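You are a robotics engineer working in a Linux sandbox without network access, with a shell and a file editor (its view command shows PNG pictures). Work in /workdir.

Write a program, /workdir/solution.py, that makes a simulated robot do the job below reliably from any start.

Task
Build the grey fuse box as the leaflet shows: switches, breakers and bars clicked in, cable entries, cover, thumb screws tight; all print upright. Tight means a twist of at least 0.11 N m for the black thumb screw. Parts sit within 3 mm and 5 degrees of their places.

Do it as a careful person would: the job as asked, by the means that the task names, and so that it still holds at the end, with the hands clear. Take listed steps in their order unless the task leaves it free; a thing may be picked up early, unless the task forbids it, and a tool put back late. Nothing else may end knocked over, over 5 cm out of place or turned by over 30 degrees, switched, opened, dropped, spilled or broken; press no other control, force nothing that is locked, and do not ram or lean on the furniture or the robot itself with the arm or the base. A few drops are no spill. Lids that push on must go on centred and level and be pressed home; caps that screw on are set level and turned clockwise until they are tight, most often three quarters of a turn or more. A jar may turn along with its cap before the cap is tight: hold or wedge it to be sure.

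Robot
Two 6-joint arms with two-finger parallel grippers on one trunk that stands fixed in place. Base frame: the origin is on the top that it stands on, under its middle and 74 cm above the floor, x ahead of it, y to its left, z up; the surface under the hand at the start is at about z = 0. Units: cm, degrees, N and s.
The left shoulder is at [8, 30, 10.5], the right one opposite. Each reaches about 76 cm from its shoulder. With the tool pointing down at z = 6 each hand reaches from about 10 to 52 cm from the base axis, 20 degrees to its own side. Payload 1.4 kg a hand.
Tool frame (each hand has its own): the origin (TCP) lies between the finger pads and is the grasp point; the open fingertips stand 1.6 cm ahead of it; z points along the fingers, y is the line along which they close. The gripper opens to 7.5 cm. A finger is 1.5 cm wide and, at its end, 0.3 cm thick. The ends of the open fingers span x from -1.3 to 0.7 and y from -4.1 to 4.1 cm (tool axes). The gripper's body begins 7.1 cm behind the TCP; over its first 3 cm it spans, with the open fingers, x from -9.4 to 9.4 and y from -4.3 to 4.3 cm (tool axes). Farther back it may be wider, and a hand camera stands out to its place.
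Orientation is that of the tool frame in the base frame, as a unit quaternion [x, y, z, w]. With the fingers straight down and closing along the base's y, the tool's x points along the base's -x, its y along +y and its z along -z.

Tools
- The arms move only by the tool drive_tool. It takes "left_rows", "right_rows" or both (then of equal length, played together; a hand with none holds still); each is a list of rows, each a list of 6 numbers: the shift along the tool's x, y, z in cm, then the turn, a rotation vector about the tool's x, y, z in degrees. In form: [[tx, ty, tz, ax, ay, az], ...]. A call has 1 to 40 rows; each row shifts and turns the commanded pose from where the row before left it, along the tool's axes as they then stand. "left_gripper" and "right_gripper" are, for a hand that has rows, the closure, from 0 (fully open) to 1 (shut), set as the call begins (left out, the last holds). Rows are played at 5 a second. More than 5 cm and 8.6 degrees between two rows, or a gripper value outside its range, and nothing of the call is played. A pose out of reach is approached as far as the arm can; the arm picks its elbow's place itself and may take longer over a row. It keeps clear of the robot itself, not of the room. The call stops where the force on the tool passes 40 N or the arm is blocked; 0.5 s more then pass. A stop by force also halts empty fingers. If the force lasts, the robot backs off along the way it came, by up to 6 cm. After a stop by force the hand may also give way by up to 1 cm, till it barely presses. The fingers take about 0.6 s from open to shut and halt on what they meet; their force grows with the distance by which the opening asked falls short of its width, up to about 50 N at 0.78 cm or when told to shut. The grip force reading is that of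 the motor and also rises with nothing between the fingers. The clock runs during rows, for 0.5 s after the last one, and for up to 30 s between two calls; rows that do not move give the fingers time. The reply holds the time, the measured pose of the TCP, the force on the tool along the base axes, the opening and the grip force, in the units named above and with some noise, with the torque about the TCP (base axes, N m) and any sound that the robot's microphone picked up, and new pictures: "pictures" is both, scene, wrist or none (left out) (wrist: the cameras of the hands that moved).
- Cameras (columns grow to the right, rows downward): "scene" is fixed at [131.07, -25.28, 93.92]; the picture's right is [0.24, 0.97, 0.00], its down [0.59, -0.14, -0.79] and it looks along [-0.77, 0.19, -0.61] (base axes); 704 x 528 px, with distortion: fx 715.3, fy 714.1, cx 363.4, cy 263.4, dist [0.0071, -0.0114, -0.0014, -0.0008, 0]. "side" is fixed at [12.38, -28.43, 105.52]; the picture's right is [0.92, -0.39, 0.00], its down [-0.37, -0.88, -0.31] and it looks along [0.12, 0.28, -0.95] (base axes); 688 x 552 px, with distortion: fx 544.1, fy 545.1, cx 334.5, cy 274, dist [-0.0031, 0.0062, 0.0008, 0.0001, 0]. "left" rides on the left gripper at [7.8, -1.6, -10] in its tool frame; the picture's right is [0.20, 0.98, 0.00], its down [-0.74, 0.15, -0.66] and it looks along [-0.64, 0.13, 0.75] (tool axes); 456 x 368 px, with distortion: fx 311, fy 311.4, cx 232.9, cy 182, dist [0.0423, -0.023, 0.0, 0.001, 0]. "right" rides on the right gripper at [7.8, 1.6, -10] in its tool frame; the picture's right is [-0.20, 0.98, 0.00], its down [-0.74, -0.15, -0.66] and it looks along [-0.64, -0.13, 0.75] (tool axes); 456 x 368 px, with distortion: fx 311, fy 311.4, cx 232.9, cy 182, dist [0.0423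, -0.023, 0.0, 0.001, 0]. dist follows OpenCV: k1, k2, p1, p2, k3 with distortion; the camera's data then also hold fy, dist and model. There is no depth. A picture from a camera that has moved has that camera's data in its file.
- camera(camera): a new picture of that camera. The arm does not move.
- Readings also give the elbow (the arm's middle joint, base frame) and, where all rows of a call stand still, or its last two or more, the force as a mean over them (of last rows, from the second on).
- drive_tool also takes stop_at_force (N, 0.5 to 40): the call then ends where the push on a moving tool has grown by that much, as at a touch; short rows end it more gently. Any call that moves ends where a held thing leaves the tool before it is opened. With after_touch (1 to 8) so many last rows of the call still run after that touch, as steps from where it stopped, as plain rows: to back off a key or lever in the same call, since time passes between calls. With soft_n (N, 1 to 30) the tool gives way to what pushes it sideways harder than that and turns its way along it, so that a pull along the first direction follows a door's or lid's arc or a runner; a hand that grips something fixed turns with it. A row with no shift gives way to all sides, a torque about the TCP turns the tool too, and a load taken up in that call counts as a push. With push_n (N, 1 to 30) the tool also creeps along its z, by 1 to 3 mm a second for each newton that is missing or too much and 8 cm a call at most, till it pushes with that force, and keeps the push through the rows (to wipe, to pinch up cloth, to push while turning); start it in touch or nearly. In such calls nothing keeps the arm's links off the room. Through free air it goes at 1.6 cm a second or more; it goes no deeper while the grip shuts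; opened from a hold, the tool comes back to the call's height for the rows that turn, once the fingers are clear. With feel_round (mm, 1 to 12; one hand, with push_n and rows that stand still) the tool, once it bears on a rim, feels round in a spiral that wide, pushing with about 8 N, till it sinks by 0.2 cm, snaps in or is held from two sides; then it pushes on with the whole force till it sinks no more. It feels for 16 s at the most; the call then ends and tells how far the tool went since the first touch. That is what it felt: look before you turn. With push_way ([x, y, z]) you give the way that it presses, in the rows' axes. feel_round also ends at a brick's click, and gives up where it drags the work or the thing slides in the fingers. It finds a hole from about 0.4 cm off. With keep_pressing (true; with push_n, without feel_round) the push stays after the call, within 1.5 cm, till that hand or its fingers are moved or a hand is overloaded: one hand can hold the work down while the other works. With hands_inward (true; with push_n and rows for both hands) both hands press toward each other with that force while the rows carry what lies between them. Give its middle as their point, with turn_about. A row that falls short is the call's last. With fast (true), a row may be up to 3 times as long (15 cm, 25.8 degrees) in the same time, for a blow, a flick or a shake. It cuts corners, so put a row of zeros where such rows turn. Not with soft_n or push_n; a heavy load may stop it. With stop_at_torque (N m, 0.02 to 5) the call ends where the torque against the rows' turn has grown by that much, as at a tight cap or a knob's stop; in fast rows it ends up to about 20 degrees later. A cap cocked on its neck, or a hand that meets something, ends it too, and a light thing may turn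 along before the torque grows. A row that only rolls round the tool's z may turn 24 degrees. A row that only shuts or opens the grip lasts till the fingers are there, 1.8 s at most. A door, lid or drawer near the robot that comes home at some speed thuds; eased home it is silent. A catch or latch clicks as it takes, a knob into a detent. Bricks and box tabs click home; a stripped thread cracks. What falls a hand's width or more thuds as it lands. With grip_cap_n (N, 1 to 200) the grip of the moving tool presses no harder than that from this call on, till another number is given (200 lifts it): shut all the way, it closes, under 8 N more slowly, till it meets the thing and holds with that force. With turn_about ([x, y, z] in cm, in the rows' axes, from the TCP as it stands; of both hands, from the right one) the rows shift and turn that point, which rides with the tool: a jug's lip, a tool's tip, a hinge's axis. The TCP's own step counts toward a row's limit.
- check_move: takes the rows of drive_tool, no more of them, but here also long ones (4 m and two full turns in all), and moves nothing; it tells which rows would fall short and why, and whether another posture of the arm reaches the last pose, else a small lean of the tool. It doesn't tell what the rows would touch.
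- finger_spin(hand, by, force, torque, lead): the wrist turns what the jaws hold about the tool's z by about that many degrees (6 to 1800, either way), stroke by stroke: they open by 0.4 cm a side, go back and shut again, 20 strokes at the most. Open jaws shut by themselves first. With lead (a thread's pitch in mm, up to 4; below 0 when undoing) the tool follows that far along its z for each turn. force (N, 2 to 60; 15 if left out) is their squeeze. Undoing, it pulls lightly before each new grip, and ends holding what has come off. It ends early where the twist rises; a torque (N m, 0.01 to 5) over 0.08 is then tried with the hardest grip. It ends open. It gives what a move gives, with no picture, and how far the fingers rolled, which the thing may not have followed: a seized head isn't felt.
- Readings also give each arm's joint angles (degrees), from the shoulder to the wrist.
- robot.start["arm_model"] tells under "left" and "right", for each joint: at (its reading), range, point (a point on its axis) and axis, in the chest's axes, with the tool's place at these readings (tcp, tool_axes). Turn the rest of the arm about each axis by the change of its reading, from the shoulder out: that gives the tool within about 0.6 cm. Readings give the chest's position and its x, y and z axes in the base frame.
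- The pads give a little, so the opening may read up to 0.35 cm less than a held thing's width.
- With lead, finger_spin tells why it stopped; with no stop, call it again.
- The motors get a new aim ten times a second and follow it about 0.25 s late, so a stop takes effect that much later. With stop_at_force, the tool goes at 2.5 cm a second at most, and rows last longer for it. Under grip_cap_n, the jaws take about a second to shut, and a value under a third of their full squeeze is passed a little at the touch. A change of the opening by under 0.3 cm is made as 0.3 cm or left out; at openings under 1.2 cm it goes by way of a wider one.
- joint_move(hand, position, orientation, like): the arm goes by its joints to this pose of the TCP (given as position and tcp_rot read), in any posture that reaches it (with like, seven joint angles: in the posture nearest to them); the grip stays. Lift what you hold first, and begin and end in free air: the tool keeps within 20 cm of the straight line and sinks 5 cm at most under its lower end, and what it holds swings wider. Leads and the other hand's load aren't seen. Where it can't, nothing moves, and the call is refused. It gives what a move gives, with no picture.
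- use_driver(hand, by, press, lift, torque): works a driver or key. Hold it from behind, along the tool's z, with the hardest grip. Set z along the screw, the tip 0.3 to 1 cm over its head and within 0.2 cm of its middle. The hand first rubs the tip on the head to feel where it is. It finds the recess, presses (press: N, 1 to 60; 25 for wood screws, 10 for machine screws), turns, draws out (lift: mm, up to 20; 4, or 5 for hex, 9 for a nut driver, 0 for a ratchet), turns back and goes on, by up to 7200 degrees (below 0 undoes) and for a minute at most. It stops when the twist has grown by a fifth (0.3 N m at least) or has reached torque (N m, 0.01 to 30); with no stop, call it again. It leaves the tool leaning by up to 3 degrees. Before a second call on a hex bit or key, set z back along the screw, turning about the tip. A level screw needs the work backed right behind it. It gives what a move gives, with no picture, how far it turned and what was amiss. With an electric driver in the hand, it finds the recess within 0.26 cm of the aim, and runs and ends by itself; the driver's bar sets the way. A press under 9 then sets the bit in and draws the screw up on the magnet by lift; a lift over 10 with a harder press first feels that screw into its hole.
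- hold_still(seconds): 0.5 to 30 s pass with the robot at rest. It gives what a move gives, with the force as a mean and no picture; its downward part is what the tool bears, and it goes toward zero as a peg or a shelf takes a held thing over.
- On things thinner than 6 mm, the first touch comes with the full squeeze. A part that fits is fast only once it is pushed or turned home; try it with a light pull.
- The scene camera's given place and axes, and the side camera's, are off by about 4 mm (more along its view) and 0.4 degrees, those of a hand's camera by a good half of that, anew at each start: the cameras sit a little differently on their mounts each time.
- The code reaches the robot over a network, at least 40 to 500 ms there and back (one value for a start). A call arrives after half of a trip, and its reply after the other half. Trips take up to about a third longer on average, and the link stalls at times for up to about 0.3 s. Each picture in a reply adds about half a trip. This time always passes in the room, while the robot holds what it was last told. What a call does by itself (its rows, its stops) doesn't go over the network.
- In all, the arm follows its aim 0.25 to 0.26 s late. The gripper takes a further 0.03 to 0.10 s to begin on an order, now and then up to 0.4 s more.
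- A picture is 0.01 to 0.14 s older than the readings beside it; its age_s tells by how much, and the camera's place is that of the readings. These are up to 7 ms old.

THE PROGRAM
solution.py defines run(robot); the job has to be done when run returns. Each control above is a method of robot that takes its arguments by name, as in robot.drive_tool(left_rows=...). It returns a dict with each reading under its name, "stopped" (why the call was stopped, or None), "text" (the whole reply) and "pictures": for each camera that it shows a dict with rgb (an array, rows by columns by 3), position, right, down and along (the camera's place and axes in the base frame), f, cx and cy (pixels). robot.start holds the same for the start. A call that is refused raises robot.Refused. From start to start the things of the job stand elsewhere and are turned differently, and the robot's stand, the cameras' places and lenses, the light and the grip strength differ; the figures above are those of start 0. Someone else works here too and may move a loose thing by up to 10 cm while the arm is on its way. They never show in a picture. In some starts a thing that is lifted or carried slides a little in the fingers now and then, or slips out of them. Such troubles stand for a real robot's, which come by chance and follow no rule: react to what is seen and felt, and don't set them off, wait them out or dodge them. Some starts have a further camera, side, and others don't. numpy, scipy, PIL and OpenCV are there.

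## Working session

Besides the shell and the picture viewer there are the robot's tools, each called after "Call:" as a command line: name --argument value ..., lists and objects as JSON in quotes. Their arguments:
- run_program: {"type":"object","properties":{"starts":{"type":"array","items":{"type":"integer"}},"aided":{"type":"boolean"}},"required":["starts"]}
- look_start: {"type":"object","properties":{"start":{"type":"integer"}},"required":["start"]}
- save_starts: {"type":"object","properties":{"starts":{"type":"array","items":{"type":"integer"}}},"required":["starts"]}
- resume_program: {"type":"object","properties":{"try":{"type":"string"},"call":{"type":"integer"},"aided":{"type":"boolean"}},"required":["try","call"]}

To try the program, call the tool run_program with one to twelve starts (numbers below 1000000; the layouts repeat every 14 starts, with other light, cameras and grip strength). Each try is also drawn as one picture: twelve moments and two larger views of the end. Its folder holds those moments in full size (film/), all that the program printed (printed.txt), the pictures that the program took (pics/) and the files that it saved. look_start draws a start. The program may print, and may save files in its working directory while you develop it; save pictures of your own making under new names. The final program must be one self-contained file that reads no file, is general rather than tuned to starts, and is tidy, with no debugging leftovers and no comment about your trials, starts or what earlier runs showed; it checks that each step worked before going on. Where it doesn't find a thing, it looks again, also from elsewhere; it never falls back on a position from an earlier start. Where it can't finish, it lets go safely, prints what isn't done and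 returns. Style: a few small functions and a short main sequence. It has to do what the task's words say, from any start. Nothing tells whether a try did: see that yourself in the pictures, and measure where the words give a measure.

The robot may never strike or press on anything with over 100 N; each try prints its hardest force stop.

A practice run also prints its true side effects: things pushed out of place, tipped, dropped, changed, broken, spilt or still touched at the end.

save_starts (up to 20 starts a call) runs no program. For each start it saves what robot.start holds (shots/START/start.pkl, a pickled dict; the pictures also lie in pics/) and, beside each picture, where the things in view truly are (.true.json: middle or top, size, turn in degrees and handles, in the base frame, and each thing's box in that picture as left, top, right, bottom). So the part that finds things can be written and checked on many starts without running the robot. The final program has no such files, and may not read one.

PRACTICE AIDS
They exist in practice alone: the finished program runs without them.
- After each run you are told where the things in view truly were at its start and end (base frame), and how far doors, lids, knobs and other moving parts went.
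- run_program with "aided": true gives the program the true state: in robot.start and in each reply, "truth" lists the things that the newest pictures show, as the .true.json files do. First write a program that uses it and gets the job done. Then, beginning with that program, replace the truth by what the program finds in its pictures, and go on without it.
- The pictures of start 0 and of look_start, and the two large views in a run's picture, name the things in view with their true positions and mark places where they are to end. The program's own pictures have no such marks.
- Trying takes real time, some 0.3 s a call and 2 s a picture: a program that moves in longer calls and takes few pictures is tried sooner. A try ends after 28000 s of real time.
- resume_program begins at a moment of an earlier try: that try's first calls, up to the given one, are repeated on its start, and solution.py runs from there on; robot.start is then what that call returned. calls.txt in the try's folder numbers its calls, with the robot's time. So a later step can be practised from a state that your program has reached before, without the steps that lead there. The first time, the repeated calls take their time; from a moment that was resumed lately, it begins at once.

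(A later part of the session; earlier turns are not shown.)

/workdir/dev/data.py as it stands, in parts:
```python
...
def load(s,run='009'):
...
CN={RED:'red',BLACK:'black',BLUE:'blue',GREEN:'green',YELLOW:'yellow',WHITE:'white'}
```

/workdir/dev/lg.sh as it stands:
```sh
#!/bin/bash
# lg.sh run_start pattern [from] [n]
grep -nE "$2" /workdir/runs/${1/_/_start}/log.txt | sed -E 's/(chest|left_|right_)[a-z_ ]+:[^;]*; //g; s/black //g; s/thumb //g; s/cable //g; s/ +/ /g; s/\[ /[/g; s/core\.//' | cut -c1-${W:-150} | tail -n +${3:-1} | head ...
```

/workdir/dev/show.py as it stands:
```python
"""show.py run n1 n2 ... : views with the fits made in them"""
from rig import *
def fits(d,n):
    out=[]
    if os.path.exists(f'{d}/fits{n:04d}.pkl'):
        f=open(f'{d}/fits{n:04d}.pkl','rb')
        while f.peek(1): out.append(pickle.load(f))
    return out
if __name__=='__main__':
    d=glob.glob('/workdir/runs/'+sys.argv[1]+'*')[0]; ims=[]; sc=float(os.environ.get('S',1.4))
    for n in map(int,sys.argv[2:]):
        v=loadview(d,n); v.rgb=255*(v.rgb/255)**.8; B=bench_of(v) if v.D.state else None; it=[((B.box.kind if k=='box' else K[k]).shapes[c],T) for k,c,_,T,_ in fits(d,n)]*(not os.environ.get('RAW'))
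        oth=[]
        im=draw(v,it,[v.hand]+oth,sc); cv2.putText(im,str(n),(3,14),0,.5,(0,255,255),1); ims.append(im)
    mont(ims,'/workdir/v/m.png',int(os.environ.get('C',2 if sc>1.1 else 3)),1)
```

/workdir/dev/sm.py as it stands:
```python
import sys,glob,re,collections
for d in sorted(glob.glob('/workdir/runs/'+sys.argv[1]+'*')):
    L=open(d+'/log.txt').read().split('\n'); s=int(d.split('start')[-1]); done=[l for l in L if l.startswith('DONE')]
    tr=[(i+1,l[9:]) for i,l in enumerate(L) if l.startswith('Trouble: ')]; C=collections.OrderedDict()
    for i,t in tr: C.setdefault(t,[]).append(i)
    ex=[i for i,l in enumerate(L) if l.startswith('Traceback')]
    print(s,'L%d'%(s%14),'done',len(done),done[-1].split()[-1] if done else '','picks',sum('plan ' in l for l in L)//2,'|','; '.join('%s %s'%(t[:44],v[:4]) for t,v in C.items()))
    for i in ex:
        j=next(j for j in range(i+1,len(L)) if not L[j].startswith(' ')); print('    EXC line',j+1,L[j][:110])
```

```bash
cd /workdir; ls runs/020_start311 | grep -v -E "^(v|fits|ck)[0-9]" ; dev/py dev/sm.py 020; W=200 dev/lg.sh 020_311 "." 1130 100
```

```text
around.npz
calls.txt
film
film.png
log.txt
pics
printed.txt
solution.py
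308 L0 done 6 650s picks 9 | the fuse box is not where it was [451]
    EXC line 477 core.Trouble: the fuse box is not to be found
309 L1 done 7 803s picks 13 | a part slipped from the fingers [152, 541, 638]; no way to take the bar to its place [715, 720, 725, 730]
    EXC line 924 core.Trouble: the bar could not be mounted
310 L2 done 7 557s picks 9 | no way to take the bar to its place [501, 506, 511, 516]
    EXC line 714 core.Trouble: the bar could not be mounted
311 L3 done 12 1745s picks 25 | the breaker does not go in [502]; no way to take the bar to its place [970]; the hand is too near the robot's body [1148, 1218]
    EXC line 1423 core.Trouble: no clear way for the arm
312 L4 done 7 798s picks 10 | the switch has moved [109]
    EXC line 690 core.Trouble: no bar is to be found
313 L5 done 0  picks 0 | 
1130: check right hand would fall short: row 7, 8, 9, 10 (row 7: the arm would meet the robot's body; short by 1.8 cm and 
1131: check right hand would fall short: row 7, 8, 9, 10 (row 7: the arm would meet the robot's body; short by 1.4 cm and 
1132: check right hand would fall short: row 7, 8, 9, 10 (row 7: the arm would meet the robot's body; short by 1.4 cm and 
1133: check right hand would fall short: row 7, 8, 9, 10 (row 7: the arm would meet the robot's body; short by 1.9 cm and 
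1134: check right hand would fall short: row 7, 8, 9, 10 (row 7: the arm would meet the robot's body; short by 1.9 cm and 
1135: check left hand would fall short: row 7, 8, 9, 10 (row 7: the arm would meet the other arm; short by 13.9 cm and 17.
1136: check left hand would fall short: row 7, 8, 9, 10 (row 7: the arm would meet the other arm; short by 0.7 cm and 2.0 
1137: plan entry c11 l w1.4 (14,-25 t1) T24 SK10 p0.4 | l w1.4 (22,1 t0) T20 p0.6
1138: #2172 1479s r11 [-16.02 -19.77 -12. ] at [26.37 -37.05 21.07] F [-0.3 1.7 -3.8] w 7.49 
1139: #2173 1485s l26 [-23.26 -61.41 35.42] {'left_gripper': 0.6533333333333333} at [15.1 -21.75 6.45] F [1.8 -8.7 1. ] w 2.6 
1140: v2174 fit entry 0.76 at [13.83 -25.46 2.12] moved [0.16 -0.52 0.68] [-0. -0.8 -0.8] TRUE cab [13.3, -24.9, 1.4] y-87 t0
1141: #2175 1486s l1 [-0.2 -0.18 0.7 ] at [14.97 -22.01 6.33] F [0.1 1.4 -0.3] w 2.6 
1142: #2176 1487s l1 [-0.13 -0.14 0.63] at [14.65 -22.47 5.6 ] F [3. -6.6 0.4] w 2.6 
1143: #2177 1488s l1 [-0.11 -0.13 0.49] at [14.29 -22.66 4.87] F [1. -2.6 1.2] w 2.6 
1144: #2178 1489s l1 [-0.33 -0.06 0.18] at [14.3 -23.17 5.09] F [1.8 -8.6 1.6] w 2.6 
1145: #2179 1490s l1 [0.23 -0.04 0.2 ] at [14.32 -23.1 4.8 ] F [3. -9.1 2. ] w 2.6 
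1146: v2180 fit entry 0.83 at [13.8 -25.46 2.06] moved [-0.03 0. -0.06] [-0.1 -0.2 0.1] TRUE cab [13.3, -24.9, 1.4] y-87 t0
1147: #2181 1491s l1 [0.04 -0.02 0.74] at [14.27 -23.13 4.69] F [-0.6 0.5 -0.2] w 2.6 left hand out of reach, approached as far as the arm can: row 1 (row 1: the arm would meet the other arm; short by
1148:Trouble: the hand is too near the robot's body
1149: #2182 1493s l3 [0. 0. 0.] {'left_gripper': 0.6533333333333333} at [14.27 -23.13 4.7 ] F [-0.6 1.4 1. ] w 2.6 
1150: #2183 1494s l4 [0.07 -0.17 -4.49] at [14.54 -21.42 8.12] F [-1.2 2.8 -0.8] w 2.6 
1151:== ck 2183 entry
1152: check right hand would fall short: row 5, 6, 7, 8 (row 5: the arm would meet the other arm; short by 2.5 cm and 6.0 
1153: #2185 1500s l25 [28.6 57.67 -35.71] at [26.63 36.9 21.4 ] F [1.9 0.4 4.1] w 2.6 
1154: #2186 1502s r8 [14.82 8.64 12.33] at [16.47 -25.97 8.5 ] F [0.3 -0.1 0.8] w 7.49 
1155: check right hand would fall short: row 8 (row 8: the arm would meet the robot's body; short by 4.0 cm and 19.0 degre
1156: check right hand would fall short: row 8 (row 8: the arm would meet the robot's body; short by 4.6 cm and 18.0 degre
1157: #2191 1505s r7 [2.91 4.51 1.2 ] at [12.58 -22.48 7.68] F [-0.6 -3.3 -0.1] w 7.49 
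1158: examined v2192 entry 0.72 [13.65 -24.94 1.42] moved [-0.15 0.51 -0.64] t1 TRUE cab [13.3, -24.9, 1.4] y-87 t0
1159: check right hand would fall short: row 7, 8, 9, 10 (row 7: the arm would meet the robot's body; short by 0.5 cm and 
1160: check right hand would fall short: row 7, 8, 9, 10 (row 7: the arm would meet the robot's body; short by 0.5 cm and 
1161: check right hand would fall short: row 8, 9, 10 (row 8: the arm would meet the robot's body; short by 6.0 cm and 15.
1162: check right hand would fall short: row 8, 9, 10 (row 8: the arm would meet the robot's body; short by 6.0 cm and 15.
1163: check right hand would fall short: row 8, 9, 10 (row 8: the arm would meet the robot's body; short by 5.9 cm and 14.
1164: check right hand would fall short: row 8, 9, 10 (row 8: the arm would meet the robot's body; short by 5.9 cm and 14.
1165: check right hand would fall short: row 8, 9, 10 (row 8: the arm would meet the robot's body; short by 5.2 cm and 24.
1166: check right hand would fall short: row 8, 9, 10 (row 8: the arm would meet the robot's body; short by 5.2 cm and 24.
1167: check right hand would fall short: row 7, 8, 9, 10 (row 7: the arm would meet the robot's body; short by 1.9 cm and 
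1168: check right hand would fall short: row 7, 8, 9, 10 (row 7: the arm would meet the robot's body; short by 1.9 cm and 
1169: check right hand would fall short: row 7, 8, 9, 10 (row 7: the arm would meet the robot's body; short by 1.8 cm and 
1170: check right hand would fall short: row 7, 8, 9, 10 (row 7: the arm would meet the robot's body; short by 1.8 cm and 
1171: check right hand would fall short: row 8, 9, 10 (row 8: the arm would meet the robot's body; short by 5.9 cm and 18.
1172: check right hand would fall short: row 8, 9, 10 (row 8: the arm would meet the robot's body; short by 5.9 cm and 18.
1173: check right hand would fall short: row 7, 8, 9, 10 (row 7: the arm would meet the robot's body; short by 1.7 cm and 
1174: check right hand would fall short: row 7, 8, 9, 10 (row 7: the arm would meet the robot's body; short by 1.7 cm and 
1175: check right hand would fall short: row 7, 8, 9, 10 (row 7: the arm would meet the robot's body; short by 1.4 cm and 
1176: check right hand would fall short: row 7, 8, 9, 10 (row 7: the arm would meet the robot's body; short by 1.4 cm and 
1177: check right hand would fall short: row 8, 9, 10 (row 8: the arm would meet the robot's body; short by 6.0 cm and 11.
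1178: check right hand would fall short: row 8, 9, 10 (row 8: the arm would meet the robot's body; short by 6.0 cm and 11.
1179: check right hand would fall short: row 7, 8, 9, 10 (row 7: the arm would meet the robot's body; short by 1.4 cm and 
1180: check right hand would fall short: row 7, 8, 9, 10 (row 7: the arm would meet the robot's body; short by 1.4 cm and 
1181: check right hand would fall short: row 7, 8, 9, 10 (row 7: the arm would meet the robot's body; short by 1.9 cm and 
1182: check right hand would fall short: row 7, 8, 9, 10 (row 7: the arm would meet the robot's body; short by 1.9 cm and 
1183: check right hand would fall short: row 7, 8, 9, 10 (row 7: the arm would meet the robot's body; short by 2.1 cm and 
1184: check right hand would fall short: row 7, 8, 9, 10 (row 7: the arm would meet the robot's body; short by 2.1 cm and 
1185: check right hand would fall short: row 7, 8, 9, 10 (row 7: the arm would meet the robot's body; short by 1.2 cm and 
1186: check right hand would fall short: row 7, 8, 9, 10 (row 7: the arm would meet the robot's body; short by 1.2 cm and 
1187: check right hand would fall short: row 7, 8, 9, 10 (row 7: the arm would meet the robot's body; short by 1.4 cm and 
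1188: check right hand would fall short: row 7, 8, 9, 10 (row 7: the arm would meet the robot's body; short by 1.4 cm and 
1189: check right hand would fall short: row 7, 8, 9, 10 (row 7: the arm would meet the robot's body; short by 1.1 cm and 
1190: check right hand would fall short: row 7, 8, 9, 10 (row 7: the arm would meet the robot's body; short by 1.1 cm and 
1191: check right hand would fall short: row 8, 9, 10 (row 8: the arm would meet the robot's body; short by 5.0 cm and 17.
1192: check right hand would fall short: row 8, 9, 10 (row 8: the arm would meet the robot's body; short by 5.0 cm and 17.
1193: check right hand would fall short: row 7, 8, 9, 10 (row 7: the arm would meet the robot's body; short by 1.2 cm and 
1194: check right hand would fall short: row 7, 8, 9, 10 (row 7: the arm would meet the robot's body; short by 1.2 cm and 
1195: check right hand would fall short: row 9, 10 (row 9: the arm would meet the robot's body; short by 4.3 cm and 0.0 de
1196: check right hand would fall short: row 9, 10 (row 9: the arm would meet the robot's body; short by 4.3 cm and 0.0 de
1197: check right hand would fall short: row 9, 10 (row 9: the arm would meet the robot's body; short by 4.0 cm and 0.0 de
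1198: check right hand would fall short: row 9, 10 (row 9: the arm would meet the robot's body; short by 4.0 cm and 0.0 de
1199: check right hand would fall short: row 8, 9, 10 (row 8: the arm would meet the robot's body; short by 5.8 cm and 19.
1200: check right hand would fall short: row 8, 9, 10 (row 8: the arm would meet the robot's body; short by 5.8 cm and 19.
1201: check right hand would fall short: row 8, 9, 10 (row 8: the arm would meet the robot's body; short by 5.4 cm and 15.
1202: check right hand would fall short: row 8, 9, 10 (row 8: the arm would meet the robot's body; short by 5.4 cm and 15.
1203: check right hand would fall short: row 7, 8, 9, 10 (row 7: the arm would meet the robot's body; short by 0.4 cm and 
1204: check right hand would fall short: row 7, 8, 9, 10 (row 7: the arm would meet the robot's body; short by 0.4 cm and 
1205: check right hand would fall short: row 9, 10 (row 9: the arm would meet the robot's body; short by 4.0 cm and 0.0 de
1206: check left hand would fall short: row 7, 8, 9, 10 (row 7: the arm would meet the other arm; short by 13.9 cm and 17.
1207: check left hand would fall short: row 8, 9, 10 (row 8: the arm would meet the other arm; short by 4.3 cm and 0.0 deg
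1208: plan entry c15 l w1.4 (14,-25 t1) T23 SK10 p0.4 | l w1.4 (22,1 t0) T20 p0.6
1209: #2329 1541s r10 [-16.63 -18.21 -10.51] at [26.67 -37. 21.23] F [2.9 0.1 2.2] w 7.49 
1210: #2330 1548s l26 [-22.59 -61.45 35.48] at [14.76 -21.69 6.32] F [2. -7.9 1.6] w 2.6 
1211: v2331 fit entry 0.77 at [13.85 -25.37 2.11] moved [0.2 -0.43 0.68] [-0.3 -0.5 -0.9] TRUE cab [13.3, -24.9, 1.4] y-87 t0
1212: #2332 1549s l1 [-0.22 -0.08 0.64] at [14.73 -22.13 6.06] F [-1. 8.9 -1.6] w 2.6 
1213: #2333 1550s l1 [-0.15 -0.12 0.76] at [14.42 -22.41 5.04] F [2.8 -9.8 1.7] w 2.6 
1214: #2334 1551s l1 [-0.42 -0.14 0.43] at [14.23 -23.09 5.01] F [2.9 -6.9 1.8] w 2.6 
1215: #2335 1552s l1 [0.2 0.02 0.12] at [14.24 -23.11 4.83] F [-2.4 8. -0.8] w 2.6 
1216: v2336 fit entry 0.92 at [13.77 -25.4 2.02] moved [-0.08 -0.03 -0.09] [0.1 0.1 -0.1] TRUE cab [13.3, -24.9, 1.4] y-87 t0
1217: #2337 1553s l1 [0.07 -0. 0.75] at [14.21 -23.14 4.81] F [0.3 3.5 0.1] w 2.6 left hand out of reach, approached as far as the arm can: row 1 (row 1: the arm would meet the other arm; short by 0.4
1218:Trouble: the hand is too near the robot's body
1219: #2338 1555s l3 [0. 0. 0.] {'left_gripper': 0.6533333333333333} at [14.22 -23.14 4.82] F [-0.3 1.9 -0.7] w 2.6 
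1220: #2339 1556s l4 [0.07 -0.17 -4.49] at [14.52 -21.39 8.19] F [-0.2 1.4 -1.6] w 2.6 
1221:== ck 2339 entry
1222: check right hand would fall short: row 5, 6, 7, 8 (row 5: the arm would meet the other arm; short by 2.8 cm and 6.0 
1223: #2341 1562s l25 [28.14 57.89 -35.42] at [27.02 36.88 21.58] F [-0.2 -0.8 -1. ] w 2.6 
1224: #2342 1564s r8 [15.12 8.83 12.4 ] at [16.21 -25.76 8.28] F [0.4 -2.4 1.5] w 7.49 
1225: check right hand would fall short: row 8 (row 8: the arm would meet the robot's body; short by 3.5 cm and 17.0 degre
1226: check right hand would fall short: row 8 (row 8: the arm would meet the robot's body; short by 5.8 cm and 26.0 degre
1227: #2347 1568s r8 [2.74 4.3 0.95] at [12.58 -22.33 7.68] F [0.7 -1.4 2.1] w 7.49 
1228: examined v2348 entry 0.72 [13.67 -24.96 1.44] moved [-0.1 0.44 -0.58] t1 TRUE cab [13.3, -24.9, 1.4] y-87 t0
1229: check right hand would fall short: row 7, 8, 9, 10 (row 7: the arm would meet the robot's body; short by 0.4 cm and 
```

View /workdir/start0/pics/000_scene.png

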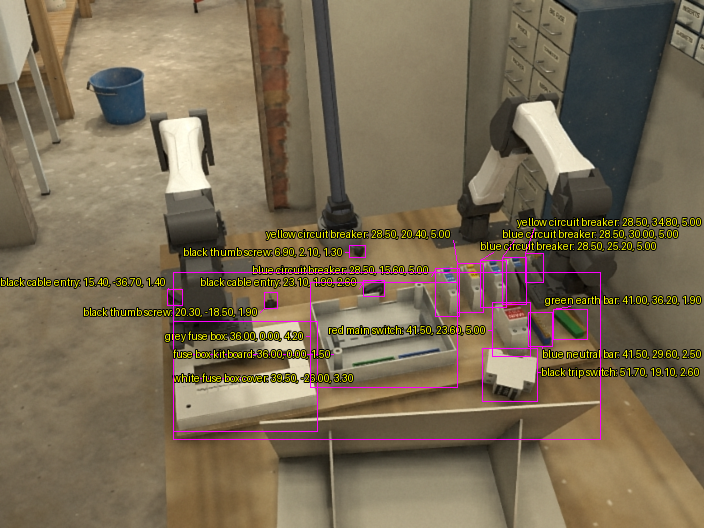

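```bash
cd /workdir; awk 'NR>1229 && !/^   check/' runs/020_start311/log.txt | sed -E 's/ +/ /g; s/\[ /[/g' | cut -c1-170 | grep -vE "^ #[0-9]+ [0-9]+s [lr]1 " | head -90
```

```text
 plan black cable entry c15 r w4.4 (14,-25 t1) T15 SK10 p0.4 | r w4.4 (14,-4 t0) T10 p0.6 | r w1.4 (14,-4 t0) T0 p0.6 | r w1.4 (22,1 t0) T0 p0.4
 #2489 1603s r5 [-1.51 -2.32 1.05] {'right_gripper': 0.2533333333333334} at [14.56 -24.1 7.3 ] F [-0.3 1.4 1.8] w 5.59 
 v2490 fit black cable entry 0.88 at [13.31 -25.08 1.55] moved [-0.36 -0.12 0.11] [0.2 0.6 -0.4] TRUE black cab [13.3, -24.9, 1.4] y-87 t0
 v2494 fit black cable entry 0.89 at [13.32 -25.01 1.58] moved [0.01 0.06 0.02] [0. -0.2 0.1] TRUE black cab [13.3, -24.9, 1.4] y-87 t0
 #2498 1611s r3 [0. 0. 0.] {'right_gripper': 1.0} at [13.36 -25.02 3.23] F [2. 1.1 3.9] w 4.47 
 #2499 1612s r3 [0.65 -0.51 -2.89] at [13.23 -25.09 5.73] F [-0.5 0. -2.4] w 4.37 
 v2500 fit black cable entry 0.75 at [13.15 -25.13 4.14] moved [-0.08 -0.01 -0.12] [0.3 -0.7 -0.6] TRUE black cab [13.1, -25.0, 3.8] y-86 t6
 plan black cable entry c10 r w4.6 (14,-11 t0) T11 p0.6 | r w1.4 (14,-11 t0) T0 p0.6 | r w1.4 (22,1 t0) T0 p0.4
 #2504 1619s r9 [1.2 12.36 -0.43] at [14.38 -11.89 5.31] F [0.4 0. 2.1] w 4.37 
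 v2505 fit black cable entry 0.82 at [14.4 -11.49 3.69] moved [0.01 -0.01 -0.02] [0.3 -0.2 -0.8] TRUE black cab [14.3, -11.6, 3.5] y-121 t4
 #2512 1626s r3 [0. 0. 0.] {'right_gripper': 0.09333333333333338} at [14.14 -11.71 3.21] F [1. -0.1 1.6] w 6.84 
 #2513 1627s r4 [0.09 -0.05 -4.5 ] at [14.82 -12.08 7.21] F [-0.9 0.5 -3.9] w 6.84 
== ck 2513 black cable entry
 #2516 1630s r5 [-0.62 -1.29 -0.49] at [14.58 -13.5 7.68] F [3.1 2.5 2.1] w 6.84 
 #2517 1631s r3 [0. 0. 0.] {'right_gripper': 0.0} at [14.62 -13.46 7.7 ] F [0.1 0.6 0.7] w 7.49 
 #2520 1634s r6 [3.03 2.62 0.56] at [14.54 -9.71 7.29] F [-0.8 -3.3 -1.4] w 7.49 
 examined v2521 black cable entry 0.82 [13.79 -12.46 1.43] moved [-0.38 -1.1 0.02] t1 TRUE black cab [13.6, -12.4, 1.4] y-120 t0
 plan black cable entry c7 r w1.4 (14,-12 t1) T1 p1.0 | r w1.4 (22,1 t0) T0 p0.4
 #2524 1643s r13 [0.94 -4.46 0.94] {'right_gripper': 0.52} at [13.82 -12.86 7.2 ] F [2.3 1.2 0.6] w 3.59 
 v2525 fit black cable entry 0.71 at [14.01 -12.13 1.59] moved [0.22 0.33 0.16] [0.6 0.2 0.2] TRUE black cab [13.6, -12.4, 1.4] y-120 t0
 v2530 fit black cable entry 0.72 at [14.08 -12.02 1.69] moved [0.07 0.11 0.1 ] [0.1 0. -0.2] TRUE black cab [13.6, -12.4, 1.4] y-120 t0
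 #2534 1651s r3 [0. 0. 0.] {'right_gripper': 1.0} at [13.87 -12.66 2.79] F [0.5 0.8 1.1] w 1.3 
 #2535 1653s r3 [0.08 0.08 -3. ] at [13.85 -12.78 5.55] F [0.4 -1.2 -3.4] w 1.3 
 v2536 fit black cable entry 0.74 at [14.05 -12.17 4.37] moved [0. -0.02 -0.02] [0.1 -0. 0. ] TRUE black cab [13.6, -12.4, 4.1] y-119 t0
 plan black cable entry c6 r w1.5 (22,1 t0) T0 p0.4
 #2538 1659s r6 [-14.69 -3.29 -5.09] at [21.8 0.4 10.47] F [-2.5 -6.5 -3.5] w 1.3 
 v2539 fit black cable entry 0.74 at [22.07 1.07 9.29] moved [0.01 0.03 -0.03] [0.4 0.1 0.1] TRUE black cab [21.5, 1.0, 8.9] y-91 t1
 v2539 fit box 0.51 at [31.19 5.27 5.72] moved [0.19 0.22 0.39] [-0.1 0.4 0.8] TRUE grey fuse [31.0, 5.1, 4.2] y-90 t0
 v2543 fit black cable entry 0.74 at [22.16 1.09 7.55] moved [0. 0.01 -0.02] [-0. 0.1 -0. ] TRUE black cab [21.6, 0.9, 7.2] y-90 t1
 v2543 fit box 0.52 at [31.18 5.33 5.79] moved [-0. 0.06 0.07] [-0. 0.1 -0. ] TRUE grey fuse [31.0, 5.1, 4.2] y-90 t0
 #2551 1676s r5 [-0.04 -0.03 0.98] at [21.97 0.59 6.65] F [-1.2 -3.3 -0.1] w 1.3 
 v2552 fit black cable entry 0.74 at [22.21 1.19 5.24] moved [-0.01 -0.05 -0.21] [1.2 -0. -0.2] TRUE black cab [21.7, 1.0, 4.8] y-90 t1
 v2552 fit box 0.53 at [31.15 5.32 5.82] moved [-0.04 -0.01 0.03] [-0.1 0.1 -0. ] TRUE grey fuse [31.0, 5.1, 4.2] y-90 t0
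 lowered [-0.05 -0.01 -0.04 0.07 0.03 -0.01]
 #2558 1686s r15 [-0.89 0.63 8.02] {'stop_at_force': 20} at [21.83 0.73 5.24] F [1.3 -0.5 0.8] w 1.3 stopped in row 10 (touch) 
 pressed False [-0.12 -0.04 -0.19 0.07 0.19 0.16]
 #2559 1688s r3 [0. 0. 0.] {'right_gripper': 0.5066666666666666} at [21.76 0.78 5.2 ] F [-0.8 -0.6 1.1] w 3.72 
 #2560 1689s r4 [0.05 0.08 -4.5 ] at [21.88 0.88 9.18] F [1.1 0.8 0. ] w 3.72 
 v2561 fit box 0.53 at [31.14 5.28 5.81] moved [-0.01 -0.04 -0.01] [0.1 0.1 0.1] TRUE grey fuse [31.0, 5.1, 4.2] y-90 t0
 v2561 fit black cable entry 0.68 at [22.03 1.04 3.97] moved [-0.09 -0.13 -0.04] [-0.1 0.1 0.1] TRUE black cab [21.6, 1.0, 3.4] y-90 t0
 sits? [0.08 -0.08 -0.05 0.06 -0.18 -0.06]
DONE cable entry 1689s
== ck 2560 white cover
 #2563 1696s r10 [25.05 -2.07 -9.14] at [32.75 -22.89 20.97] F [2.7 2.7 2.9] w 3.72 
 #2564 1697s r3 [0. 0. 0.] {'right_gripper': 0.0} at [32.78 -23.1 20.97] F [1.3 1. 1.2] w 7.49 
 #2567 1700s r7 [1.98 9.29 2.2 ] at [26.49 -29.45 17.36] F [2.5 1.6 3.4] w 7.49 
 examined v2568 white cover 0.81 [34.6 -21.34 3.64] moved [0.2 -0.06 0.85] t1 TRUE white fus [34.5, -21.0, 3.3] y-90 t0
 plan white cover c9 r w1.0 (35,-21 t1) T9 p0.5 | r w1.0 (31,5 t0) T10 p0.5
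 #2571 1703s r3 [-5.85 -1.74 8.41] {'right_gripper': 0.5733333333333333} at [29.61 -22.71 10.47] F [-0.8 -1.3 0.9] w 3.17 
 v2572 fit white cover 0.70 at [34.65 -20.9 3.21] moved [0.06 0.44 -0.43] [0.3 -0. 0.3] TRUE white fus [34.5, -21.0, 3.3] y-90 t0
 v2577 fit white cover 0.70 at [34.77 -20.92 3.22] moved [0.12 -0.02 0.01] [-0. -0.1 0. ] TRUE white fus [34.5, -21.0, 3.3] y-90 t0
 #2581 1711s r3 [0. 0. 0.] {'right_gripper': 1.0} at [30.02 -21.35 5.63] F [0.2 -0.2 2.2] w 1.17 
 #2582 1713s r3 [-0.5 0.09 -2.96] at [29.5 -21.55 7.86] F [-3.5 -2.3 -5.2] w 1.17 
 v2583 fit white cover 0.77 at [34.15 -21.09 5.03] moved [-0.02 0.08 -0.24] [-0.2 0.2 0.1] TRUE white fus [33.9, -21.2, 5.1] y-90 t2
 plan white cover c7 r w1.4 (31,5 t0) T10 p0.4
 #2585 1717s r13 [-26.6 3.38 -2.47] at [26.34 4.39 15.05] F [-1.2 -2.9 -1.9] w 1.17 
 v2586 fit white cover 0.83 at [31.26 5.28 12.45] moved [0.01 -0.02 0. ] [0.1 0.1 -0. ] TRUE white fus [30.5, 5.2, 12.0] y-89 t1
 v2586 fit box 0.41 at [31.51 5.31 5.51] moved [0.42 0.04 0.18] [0.2 0.3 -0.2] TRUE grey fuse [31.0, 5.1, 4.2] y-90 t0
 v2590 fit white cover 0.79 at [31.81 5.34 10.13] moved [-0.01 0.02 -0.01] [-0. -0.1 -0. ] TRUE white fus [31.1, 5.2, 9.6] y-90 t0
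 v2590 fit box 0.43 at [31.56 5.29 5.68] moved [0.06 -0.02 0.16] [0. 0. 0.1] TRUE grey fuse [31.0, 5.1, 4.2] y-90 t0
 v2595 fit white cover 0.79 at [31.92 5.31 9.93] moved [-0. 0. 0.] [-0. -0. 0.] TRUE white fus [31.2, 5.2, 9.5] y-90 t1
 v2595 fit box 0.42 at [31.53 5.29 5.66] moved [-0.03 -0. -0.01] [-0. -0. 0.1] TRUE grey fuse [31.0, 5.1, 4.2] y-90 t0
 lowered [0.09 -0.01 0.13 0.28 0.04 -0.08]
 #2603 1742s r15 [3.94 3.45 7.19] {'stop_at_force': 14} at [26.84 4.38 10. ] F [-0.7 -1. 0.3] w 1.17 stopped in row 9 (touch) 
 pressed False [0.03 -0.13 0.05 -0.2 -0.11 0.05]
 #2604 1744s r3 [0. 0. 0.] {'right_gripper': 0.6533333333333333} at [26.85 4.36 10. ] F [-0.4 0.2 0.8] w 2.55 
 #2605 1745s r4 [0.04 0.09 -4.5 ] at [26.76 3.5 14.04] F [-1.6 -2.7 -2.4] w 2.55 
 v2606 fit box 0.41 at [31.57 5.22 5.53] moved [0.04 -0.06 -0.14] [-0. -0. -0.] TRUE grey fuse [31.0, 5.1, 4.2] y-90 t0
 v2606 fit white cover 0.68 at [31.7 5.41 7.1 ] moved [-0.12 0.13 -0.16] [0.1 -1.9 -0.1] TRUE white fus [31.1, 5.0, 6.9] y-90 t0
 sits? [-0.19 -0.08 -0.02 1.94 0.05 -0.02]
DONE cover 1745s
== ck 2605 black thumb screw
 #2608 1751s r6 [2.83 12.62 8.23] at [13.65 0.19 7.02] F [0.2 0.9 1.8] w 2.55 
 #2609 1753s r3 [0. 0. 0.] {'right_gripper': 0.0} at [13.68 0.22 6.89] F [0.1 1. 1.4] w 7.49 
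Traceback (most recent call last):
 File "/workdir/dev/core.py", line 1182, in move
 arm.travel(goal, relief, **options)
 ~~~~~~~~~~^^^^^^^^^^^^^^^^^^^^^^^^^
 File "/workdir/dev/core.py", line 758, in travel
 path = forward(self.shoulder, route(self, self.q, goal, relief, width, load))
 ~~~~~^^^^^^^^^^^^^^^^^^^^^^^^^^^^^^^^^^^^^^^^^
 File "/workdir/dev/core.py", line 629, in route
 raise Trouble("no clear way for the arm")
core.Trouble: no clear way for the arm
 #2613 1759s r17 [16.69 -41.52 -16.94] at [26.78 -36.99 21.51] F [-1.8 -0.1 -2.6] w 7.49 
```

```bash
cd /workdir; grep -nE "search of|DONE" runs/020_start312/log.txt | cut -c1-260 | head -20; cat dev/huev.py dev/srch.py dev/zoom.py; ls runs/020_start312/v*.pkl | tail -22 | tr '\n' ' '
```

```text
29: search of 23 views: white cover 0.83 [ 41.3 -25.5   3.3] t0; red switch 0.67 [41.5 23.7  4.3] t1; yellow breaker 0.64 [28.6 20.5  5.1] t1; yellow breaker 0.62 [28.4 34.7  4.9] t2; blue breaker 0.79 [28.5 15.8  4.9] t0; blue breaker 0.74 [28.3 30.   4.6] t1
34: search of 2 views: blue bar 0.44 [41.7 29.1  2.5] t1 | missing []
81:DONE switch 162s
256:DONE switch 361s
309:DONE breaker 418s
317: search of 5 views: green bar 0.57 [40.  34.1  2.9] t83 | missing []
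364:DONE breaker 484s
414:DONE breaker 540s
467:DONE breaker 604s
640:DONE breaker 798s
"""huev.py run n... : picture and hue map"""
from rig import *
from detview import pal
d=glob.glob('/workdir/runs/'+sys.argv[1].replace('_','_start'))[0]; ims=[]
for n in map(int,sys.argv[2:]):
    v=loadview(d,n); ims+=[np.uint8(v.rgb[...,::-1]).copy(),pal[v.hue]]
mont(ims,'/workdir/v/m.png',4 if len(ims)>4 else 2,1)
"""srch.py run_start kindsuffix first last : redo the search on saved views, print tries near missing things"""
from rig import *
d='/workdir/runs/'+sys.argv[1].replace('_','_start'); a,b=map(int,sys.argv[3:5])
V=[loadview(d,n) for n in range(a,b+1) if os.path.exists(f'{d}/v{n:04d}.pkl')]; B=bench_of(V[-1]); Zs=np.load(d+'/around.npz'); B.surroundings=Zs['s']; B.ground=Relief([],Zs['g'])
print([k.name for k in LOOSE if B.missing(k)]); B.search(V)
for v,p,m in DEBUG: print(v.n,pname(p),'%.2f m%.2f'%(p.score,m),p.centre,'t%.0f'%np.degrees(np.arccos(p.pose[2,2])))
for p in B.parts:
    if p.kind.name.endswith(sys.argv[2]) or 1: print(pname(p),p.centre,'%.2f'%p.score,end='; ')
"""zoom.py run:n[:kindsuffix] ... crops round the last fitted part (or the nearest part of that kind), raw and drawn"""
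from show import *
ims=[]; R=int(os.environ.get('R',70))
for a in sys.argv[1:]:
    run,n,*k=a.split(':'); d=glob.glob('/workdir/runs/'+run.replace('_','_start'))[0]; v=loadview(d,int(n)); v.rgb=255*(v.rgb/255)**float(os.environ.get('G',.6)); B=bench_of(v)
    f=[x for x in fits(d,int(n)) if x[0]!='box']
    if k: p=min([p for p in B.parts if p.kind.name.endswith(k[0])],key=lambda p:norm(v.pixels(p.centre)-(228,110))); it=p.item
    else: it=(K[f[-1][0]].shapes[f[-1][1]],f[-1][3])
    c=v.pixels(carry(it[1],it[0].centre)); sc=160/R
    for items in ([],[it])[:1+(not os.environ.get('RAW'))]:
        im=draw(v,items,[v.hand],sc); im=cv2.getRectSubPix(im,(320,320),tuple(map(float,(c+.5)*sc))); cv2.putText(im,a,(3,14),0,.45,(0,255,255),1); ims.append(im)
mont(ims,'/workdir/v/m.png',4,1)
runs/020_start312/v0719.pkl runs/020_start312/v0731.pkl runs/020_start312/v0735.pkl runs/020_start312/v0738.pkl runs/020_start312/v0741.pkl runs/020_start312/v0744.pkl runs/020_start312/v0747.pkl runs/020_start312/v0750.pkl runs/020_start312/v0753.pkl runs/020_start312/v0756.pkl runs/020_start312/v0759.pkl runs/020_start312/v0762.pkl runs/020_start312/v0765.pkl runs/020_start312/v0768.pkl runs/020_start312/v0771.pkl runs/020_start312/v0774.pkl runs/020_start312/v0777.pkl runs/020_start312/v0780.pkl runs/020_start312/v0783.pkl runs/020_start312/v0786.pkl runs/020_start312/v0789.pkl runs/020_start312/v0792.pkl 
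```

```bash
cd /workdir; grep -nE "bar" runs/020_start312/log.txt | cut -c1-200 | head; sed -n 640,690p runs/020_start312/log.txt | grep -v check | cut -c1-150 | head -12; ls runs/020_start312/v06[89]*.pkl runs/020_start312/v07[0-3]*.pkl| tr '\n' ' ' | sed 's/runs.020_start312.//g'; dev/py dev/huev.py 020_312 741 744 747 750
```

```text
29: search of 23 views: white cover 0.83 [ 41.3 -25.5   3.3] t0; red switch 0.67 [41.5 23.7  4.3] t1; yellow breaker 0.64 [28.6 20.5  5.1] t1; yellow breaker 0.62 [28.4 34.7  4.9] t2; blue breaker 0.7
34: search of 2 views: blue bar 0.44 [41.7 29.1  2.5] t1 | missing []
317: search of 5 views: green bar 0.57 [40.  34.1  2.9] t83 | missing []
641:== ck 730 green bar
645: examined v738 green bar 0.62 [40.34 33.81  1.93] moved [-0.06 -0.16  0.14] t88 TRUE green ear [40.4, 33.7, 1.9] y-155 t90
646:== ck 737 green bar
649: examined v744 green bar 0.71 [40.24 33.67  2.14] moved [ 0.24 -0.39 -0.79] t90 TRUE green ear [40.4, 33.7, 1.9] y-155 t90
650:== ck 743 green bar
653: examined v750 green bar 0.71 [40.29 33.72  1.94] moved [ 0.05  0.05 -0.2 ] t91 TRUE green ear [40.4, 33.7, 1.9] y-155 t90
654:== ck 749 green bar
DONE breaker 798s
== ck 730 green bar
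   #733 802s r13 [ -8.91 -18.68 -18.2 ]  at [ 24.17 -36.02  20.86] F [1.3 1.7 0.3] w 5.81 
   #734 805s l11 [-9.06 -7.47 14.04]  at [40.26 36.99  9.22] F [-3.8 -3.5 -1.5] w 7.5 
   #737 808s l6 [3.88 0.46 1.37]  at [38.83 33.05  9.05] F [1.  0.6 0.4] w 7.5 
 examined v738 green bar 0.62 [40.34 33.81  1.93] moved [-0.06 -0.16  0.14] t88 TRUE green ear [40.4, 33.7, 1.9] y-155 t90
== ck 737 green bar
   #740 811s l6 [-3.52  0.26 -2.02]  at [39.76 36.98 10.22] F [-3.8 -2.3 -0.9] w 7.5 
   #743 814s l6 [3.8  0.33 1.18]  at [38.37 33.08 10.22] F [-3.4 -0.7 -1.2] w 7.5 
 examined v744 green bar 0.71 [40.24 33.67  2.14] moved [ 0.24 -0.39 -0.79] t90 TRUE green ear [40.4, 33.7, 1.9] y-155 t90
== ck 743 green bar
   #746 817s l6 [-3.83 -0.26  0.01]  at [40.01 36.6   9.5 ] F [-4.4 -2.9 -1.2] w 7.5 
v0681.pkl v0686.pkl v0696.pkl v0701.pkl v0714.pkl v0719.pkl v0731.pkl v0735.pkl v0738.pkl 
```

View /workdir/v/m.png

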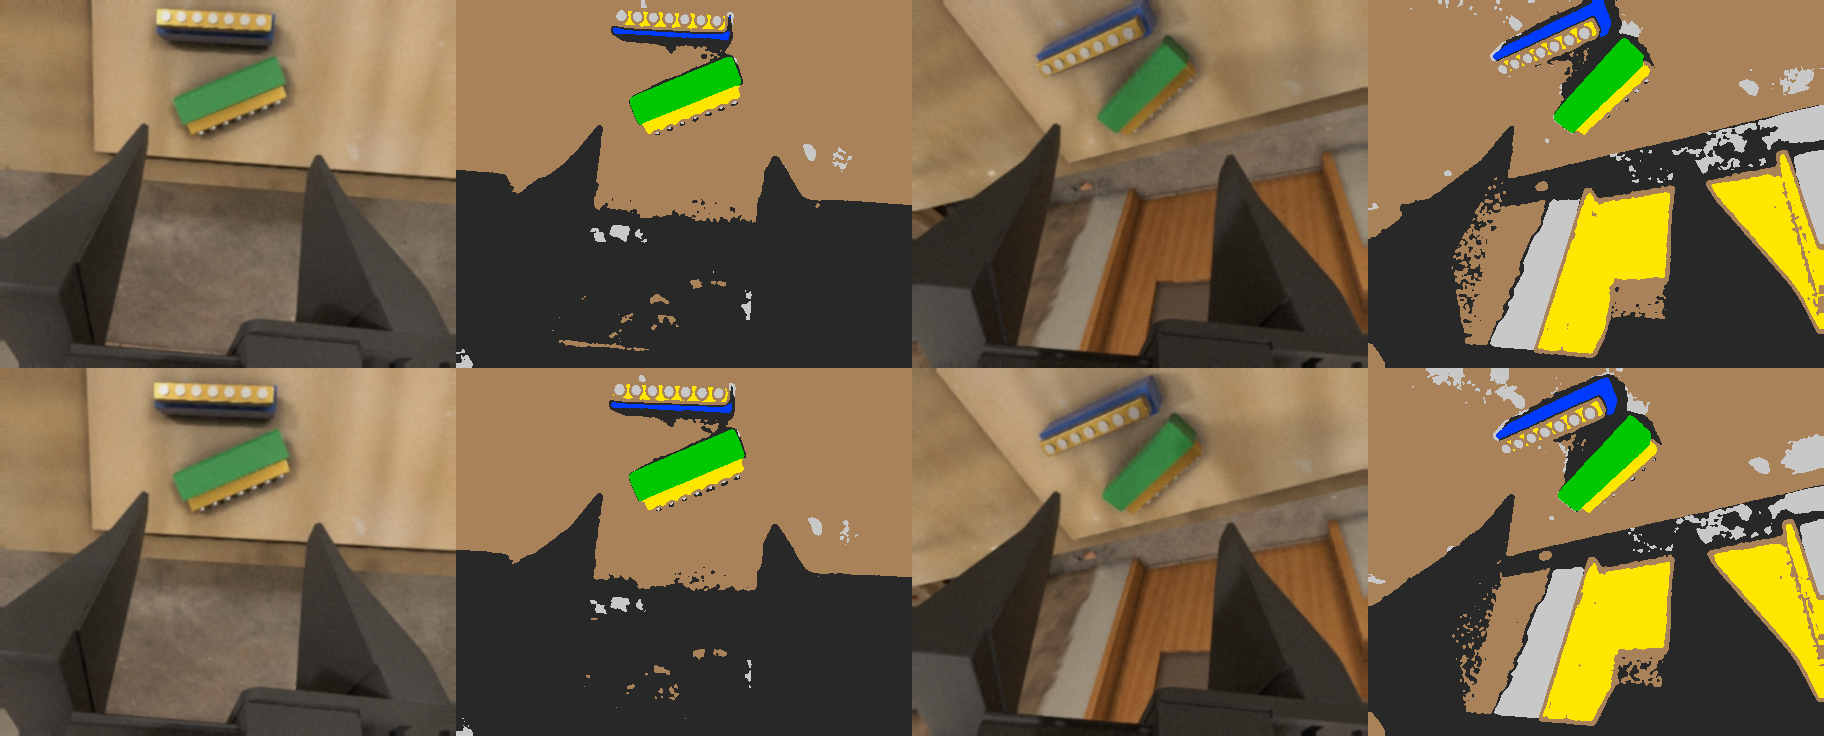

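```bash
cd /workdir; dev/py - <<'E'
from rig import *
for f in sorted(glob.glob('runs/020_start312/ck*.pkl')):
    D=pickle.load(open(f,'rb')); print(f[-10:],[(CN[c],T[:3,3].round(1).tolist(),round(sc,2),int(np.degrees(np.arccos(T[2,2])))) for k,c,T,sc in D['parts'] if k=='bar'])
E
sed -n 305,320p runs/020_start312/log.txt | cut -c1-200; sed -n 655,690p runs/020_start312/log.txt | grep -vE "check|#" | cut -c1-200
```

```text
ck0073.pkl [('green', [40.9, 32.8, 1.8], np.float64(0.97), 89)]
ck0119.pkl [('green', [40.9, 32.8, 1.8], np.float64(0.97), 89), ('blue', [41.7, 29.0, 1.2], np.float64(0.44), 1)]
ck0164.pkl [('green', [40.9, 32.8, 1.8], np.float64(0.97), 89), ('blue', [41.7, 29.0, 1.2], np.float64(0.44), 1)]
ck0217.pkl [('green', [40.9, 32.8, 1.8], np.float64(0.97), 89), ('blue', [41.7, 29.0, 1.2], np.float64(0.44), 1)]
ck0273.pkl [('green', [40.9, 32.8, 1.8], np.float64(0.97), 89), ('blue', [41.7, 29.0, 1.2], np.float64(0.44), 1)]
ck0321.pkl [('green', [40.9, 32.8, 1.8], np.float64(0.97), 89), ('blue', [41.7, 29.0, 1.2], np.float64(0.44), 1)]
ck0373.pkl [('green', [40.9, 32.8, 1.8], np.float64(0.97), 89), ('blue', [41.7, 29.0, 1.2], np.float64(0.44), 1)]
ck0434.pkl [('green', [40.9, 32.8, 1.8], np.float64(0.97), 89), ('green', [40.5, 32.9, 2.8], np.float64(0.57), 82)]
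ck0483.pkl [('green', [40.9, 32.8, 1.8], np.float64(0.97), 89), ('green', [40.5, 32.9, 2.8], np.float64(0.57), 82)]
ck0537.pkl [('green', [40.9, 32.8, 1.8], np.float64(0.97), 89), ('green', [40.5, 32.9, 2.8], np.float64(0.57), 82)]
ck0590.pkl [('green', [40.9, 32.8, 1.8], np.float64(0.97), 89), ('green', [40.5, 32.9, 2.8], np.float64(0.57), 82)]
ck0730.pkl [('green', [40.9, 32.8, 1.8], np.float64(0.97), 89), ('green', [40.5, 32.9, 2.8], np.float64(0.57), 82)]
ck0737.pkl [('green', [40.9, 32.6, 1.9], np.float64(0.62), 88), ('green', [40.5, 32.9, 2.8], np.float64(0.57), 82)]
ck0743.pkl [('green', [40.9, 32.6, 1.9], np.float64(0.62), 88), ('green', [40.8, 32.5, 2.1], np.float64(0.71), 89)]
ck0749.pkl [('green', [40.9, 32.6, 1.9], np.float64(0.62), 88), ('green', [40.8, 32.5, 2.0], np.float64(0.71), 91)]
ck0755.pkl [('green', [40.8, 32.5, 2.0], np.float64(0.81), 93), ('green', [40.8, 32.5, 2.0], np.float64(0.71), 91)]
ck0761.pkl [('green', [40.8, 32.5, 2.0], np.float64(0.75), 92), ('green', [40.8, 32.5, 2.0], np.float64(0.71), 91)]
ck0767.pkl [('green', [40.8, 32.5, 2.0], np.float64(0.75), 92), ('green', [40.8, 32.5, 2.0], np.float64(0.77), 92)]
ck0773.pkl [('green', [40.8, 32.5, 2.0], np.float64(0.75), 92), ('green', [40.8, 32.6, 2.0], np.float64(0.76), 92)]
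ck0779.pkl [('green', [40.8, 32.5, 2.0], np.float64(0.75), 93), ('green', [40.8, 32.6, 2.0], np.float64(0.76), 92)]
ck0785.pkl [('green', [40.8, 32.5, 2.0], np.float64(0.75), 93), ('green', [40.8, 32.6, 2.0], np.float64(0.94), 93)]
   #373 418s l4 [-0.02 -0.11 -4.5 ]  at [35.87  2.41 11.92] F [-3.4  1.6 -2.1] w 5.95 
  v374 fit  box 0.75 at [36.37  0.19  5.68] moved [-0.02  0.01 -0.04] [ 0.2  0.1 -0.2] TRUE grey fuse [36.0, -0.1, 4.2] y-90 t0
  v374 fit blue breaker 0.77 at [36.41  0.18  6.  ] moved [ 0.02 -0.   -0.06] [0.2 0.3 0.4] TRUE blue circ [36.0, -0.1, 5.7] y-90 t0
   sits? [ 0.01  0.03 -0.02 -0.18 -0.05  0.51]
DONE breaker 418s
== ck 373 blue breaker
   #376 422s l9 [ 17.84 -12.21  -0.39]  at [27.08 22.61 13.52] F [ 2.5 -3.1  1.4] w 5.95 
   #377 423s l3 [0. 0. 0.] {'left_gripper': 0.0} at [26.93 22.76 13.44] F [ 1.6 -0.7  0.5] w 7.5 
   #380 426s l5 [ 3.59 -3.03  1.6 ]  at [25.58 27.66 13.24] F [ 1.7 -2.9  3.1] w 7.5 
   #383 432s l7 [ 5.14 14.78 -4.77]  at [39.04 24.97 21.09] F [-3.7  3.5 -3.2] w 7.5 
   #386 435s l6 [ 7.03 -6.32  3.39]  at [38.57 35.29 20.27] F [-3.8 -0.8 -3.8] w 7.5 
   #389 437s l6 [-9.3  -6.7  -1.41]  at [30.05 27.66 17.99] F [ 1.2 -2.9  2.1] w 7.5 
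 search of 5 views: green bar 0.57 [40.  34.1  2.9] t83 | missing []
 examined v390 blue breaker 0.61 [28.73 25.58  5.03] moved [0.29 0.21 0.66] t1 TRUE blue circ [28.5, 25.2, 5.0] y-90 t0
 plan blue breaker c12 l w4.5 (29,26 t1) T19 p0.9 | l w4.5 (36,-2 t0) T20 p0.2
   #399 443s l8 [-2.77 -3.24  4.27] {'left_gripper': 0.10666666666666669} at [28.48 27.15 12.69] F [-4.6 -0.8 -3.6] w 6.71 
 examined v756 green bar 0.81 [40.28 33.68  1.96] moved [-0.06 -0.12  0.03] t93 TRUE green ear [40.4, 33.7, 1.9] y-155 t90
== ck 755 green bar
 examined v762 green bar 0.75 [40.27 33.7   1.96] moved [-0.01  0.02  0.01] t93 TRUE green ear [40.4, 33.7, 1.9] y-155 t90
== ck 761 green bar
 examined v768 green bar 0.77 [40.29 33.69  1.96] moved [-0.   -0.03  0.02] t92 TRUE green ear [40.4, 33.7, 1.9] y-155 t90
== ck 767 green bar
 examined v774 green bar 0.76 [40.29 33.73  1.96] moved [0.   0.04 0.  ] t92 TRUE green ear [40.4, 33.7, 1.9] y-155 t90
== ck 773 green bar
 examined v780 green bar 0.75 [40.3  33.69  1.96] moved [ 0.03 -0.01 -0.  ] t94 TRUE green ear [40.4, 33.7, 1.9] y-155 t90
== ck 779 green bar
 examined v786 green bar 0.94 [40.28 33.73  1.95] moved [-0.01  0.   -0.01] t93 TRUE green ear [40.4, 33.7, 1.9] y-155 t90
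== ck 785 green bar
 examined v792 green bar 0.76 [40.3  33.71  1.96] moved [ 0.    0.02 -0.01] t92 TRUE green ear [40.4, 33.7, 1.9] y-155 t90
Traceback (most recent call last):
  File "/workdir/dev/core.py", line 1470, in build
    part = self.mount(kind, colour, seat)
  File "/workdir/dev/core.py", line 1384, in mount
    part, first, hold = self.find(kind, colour), None, None
                        ~~~~~~~~~^^^^^^^^^^^^^^
  File "/workdir/dev/core.py", line 1223, in find
    raise Trouble(f"no {kind.name} is to be found")
core.Trouble: no bar is to be found
```

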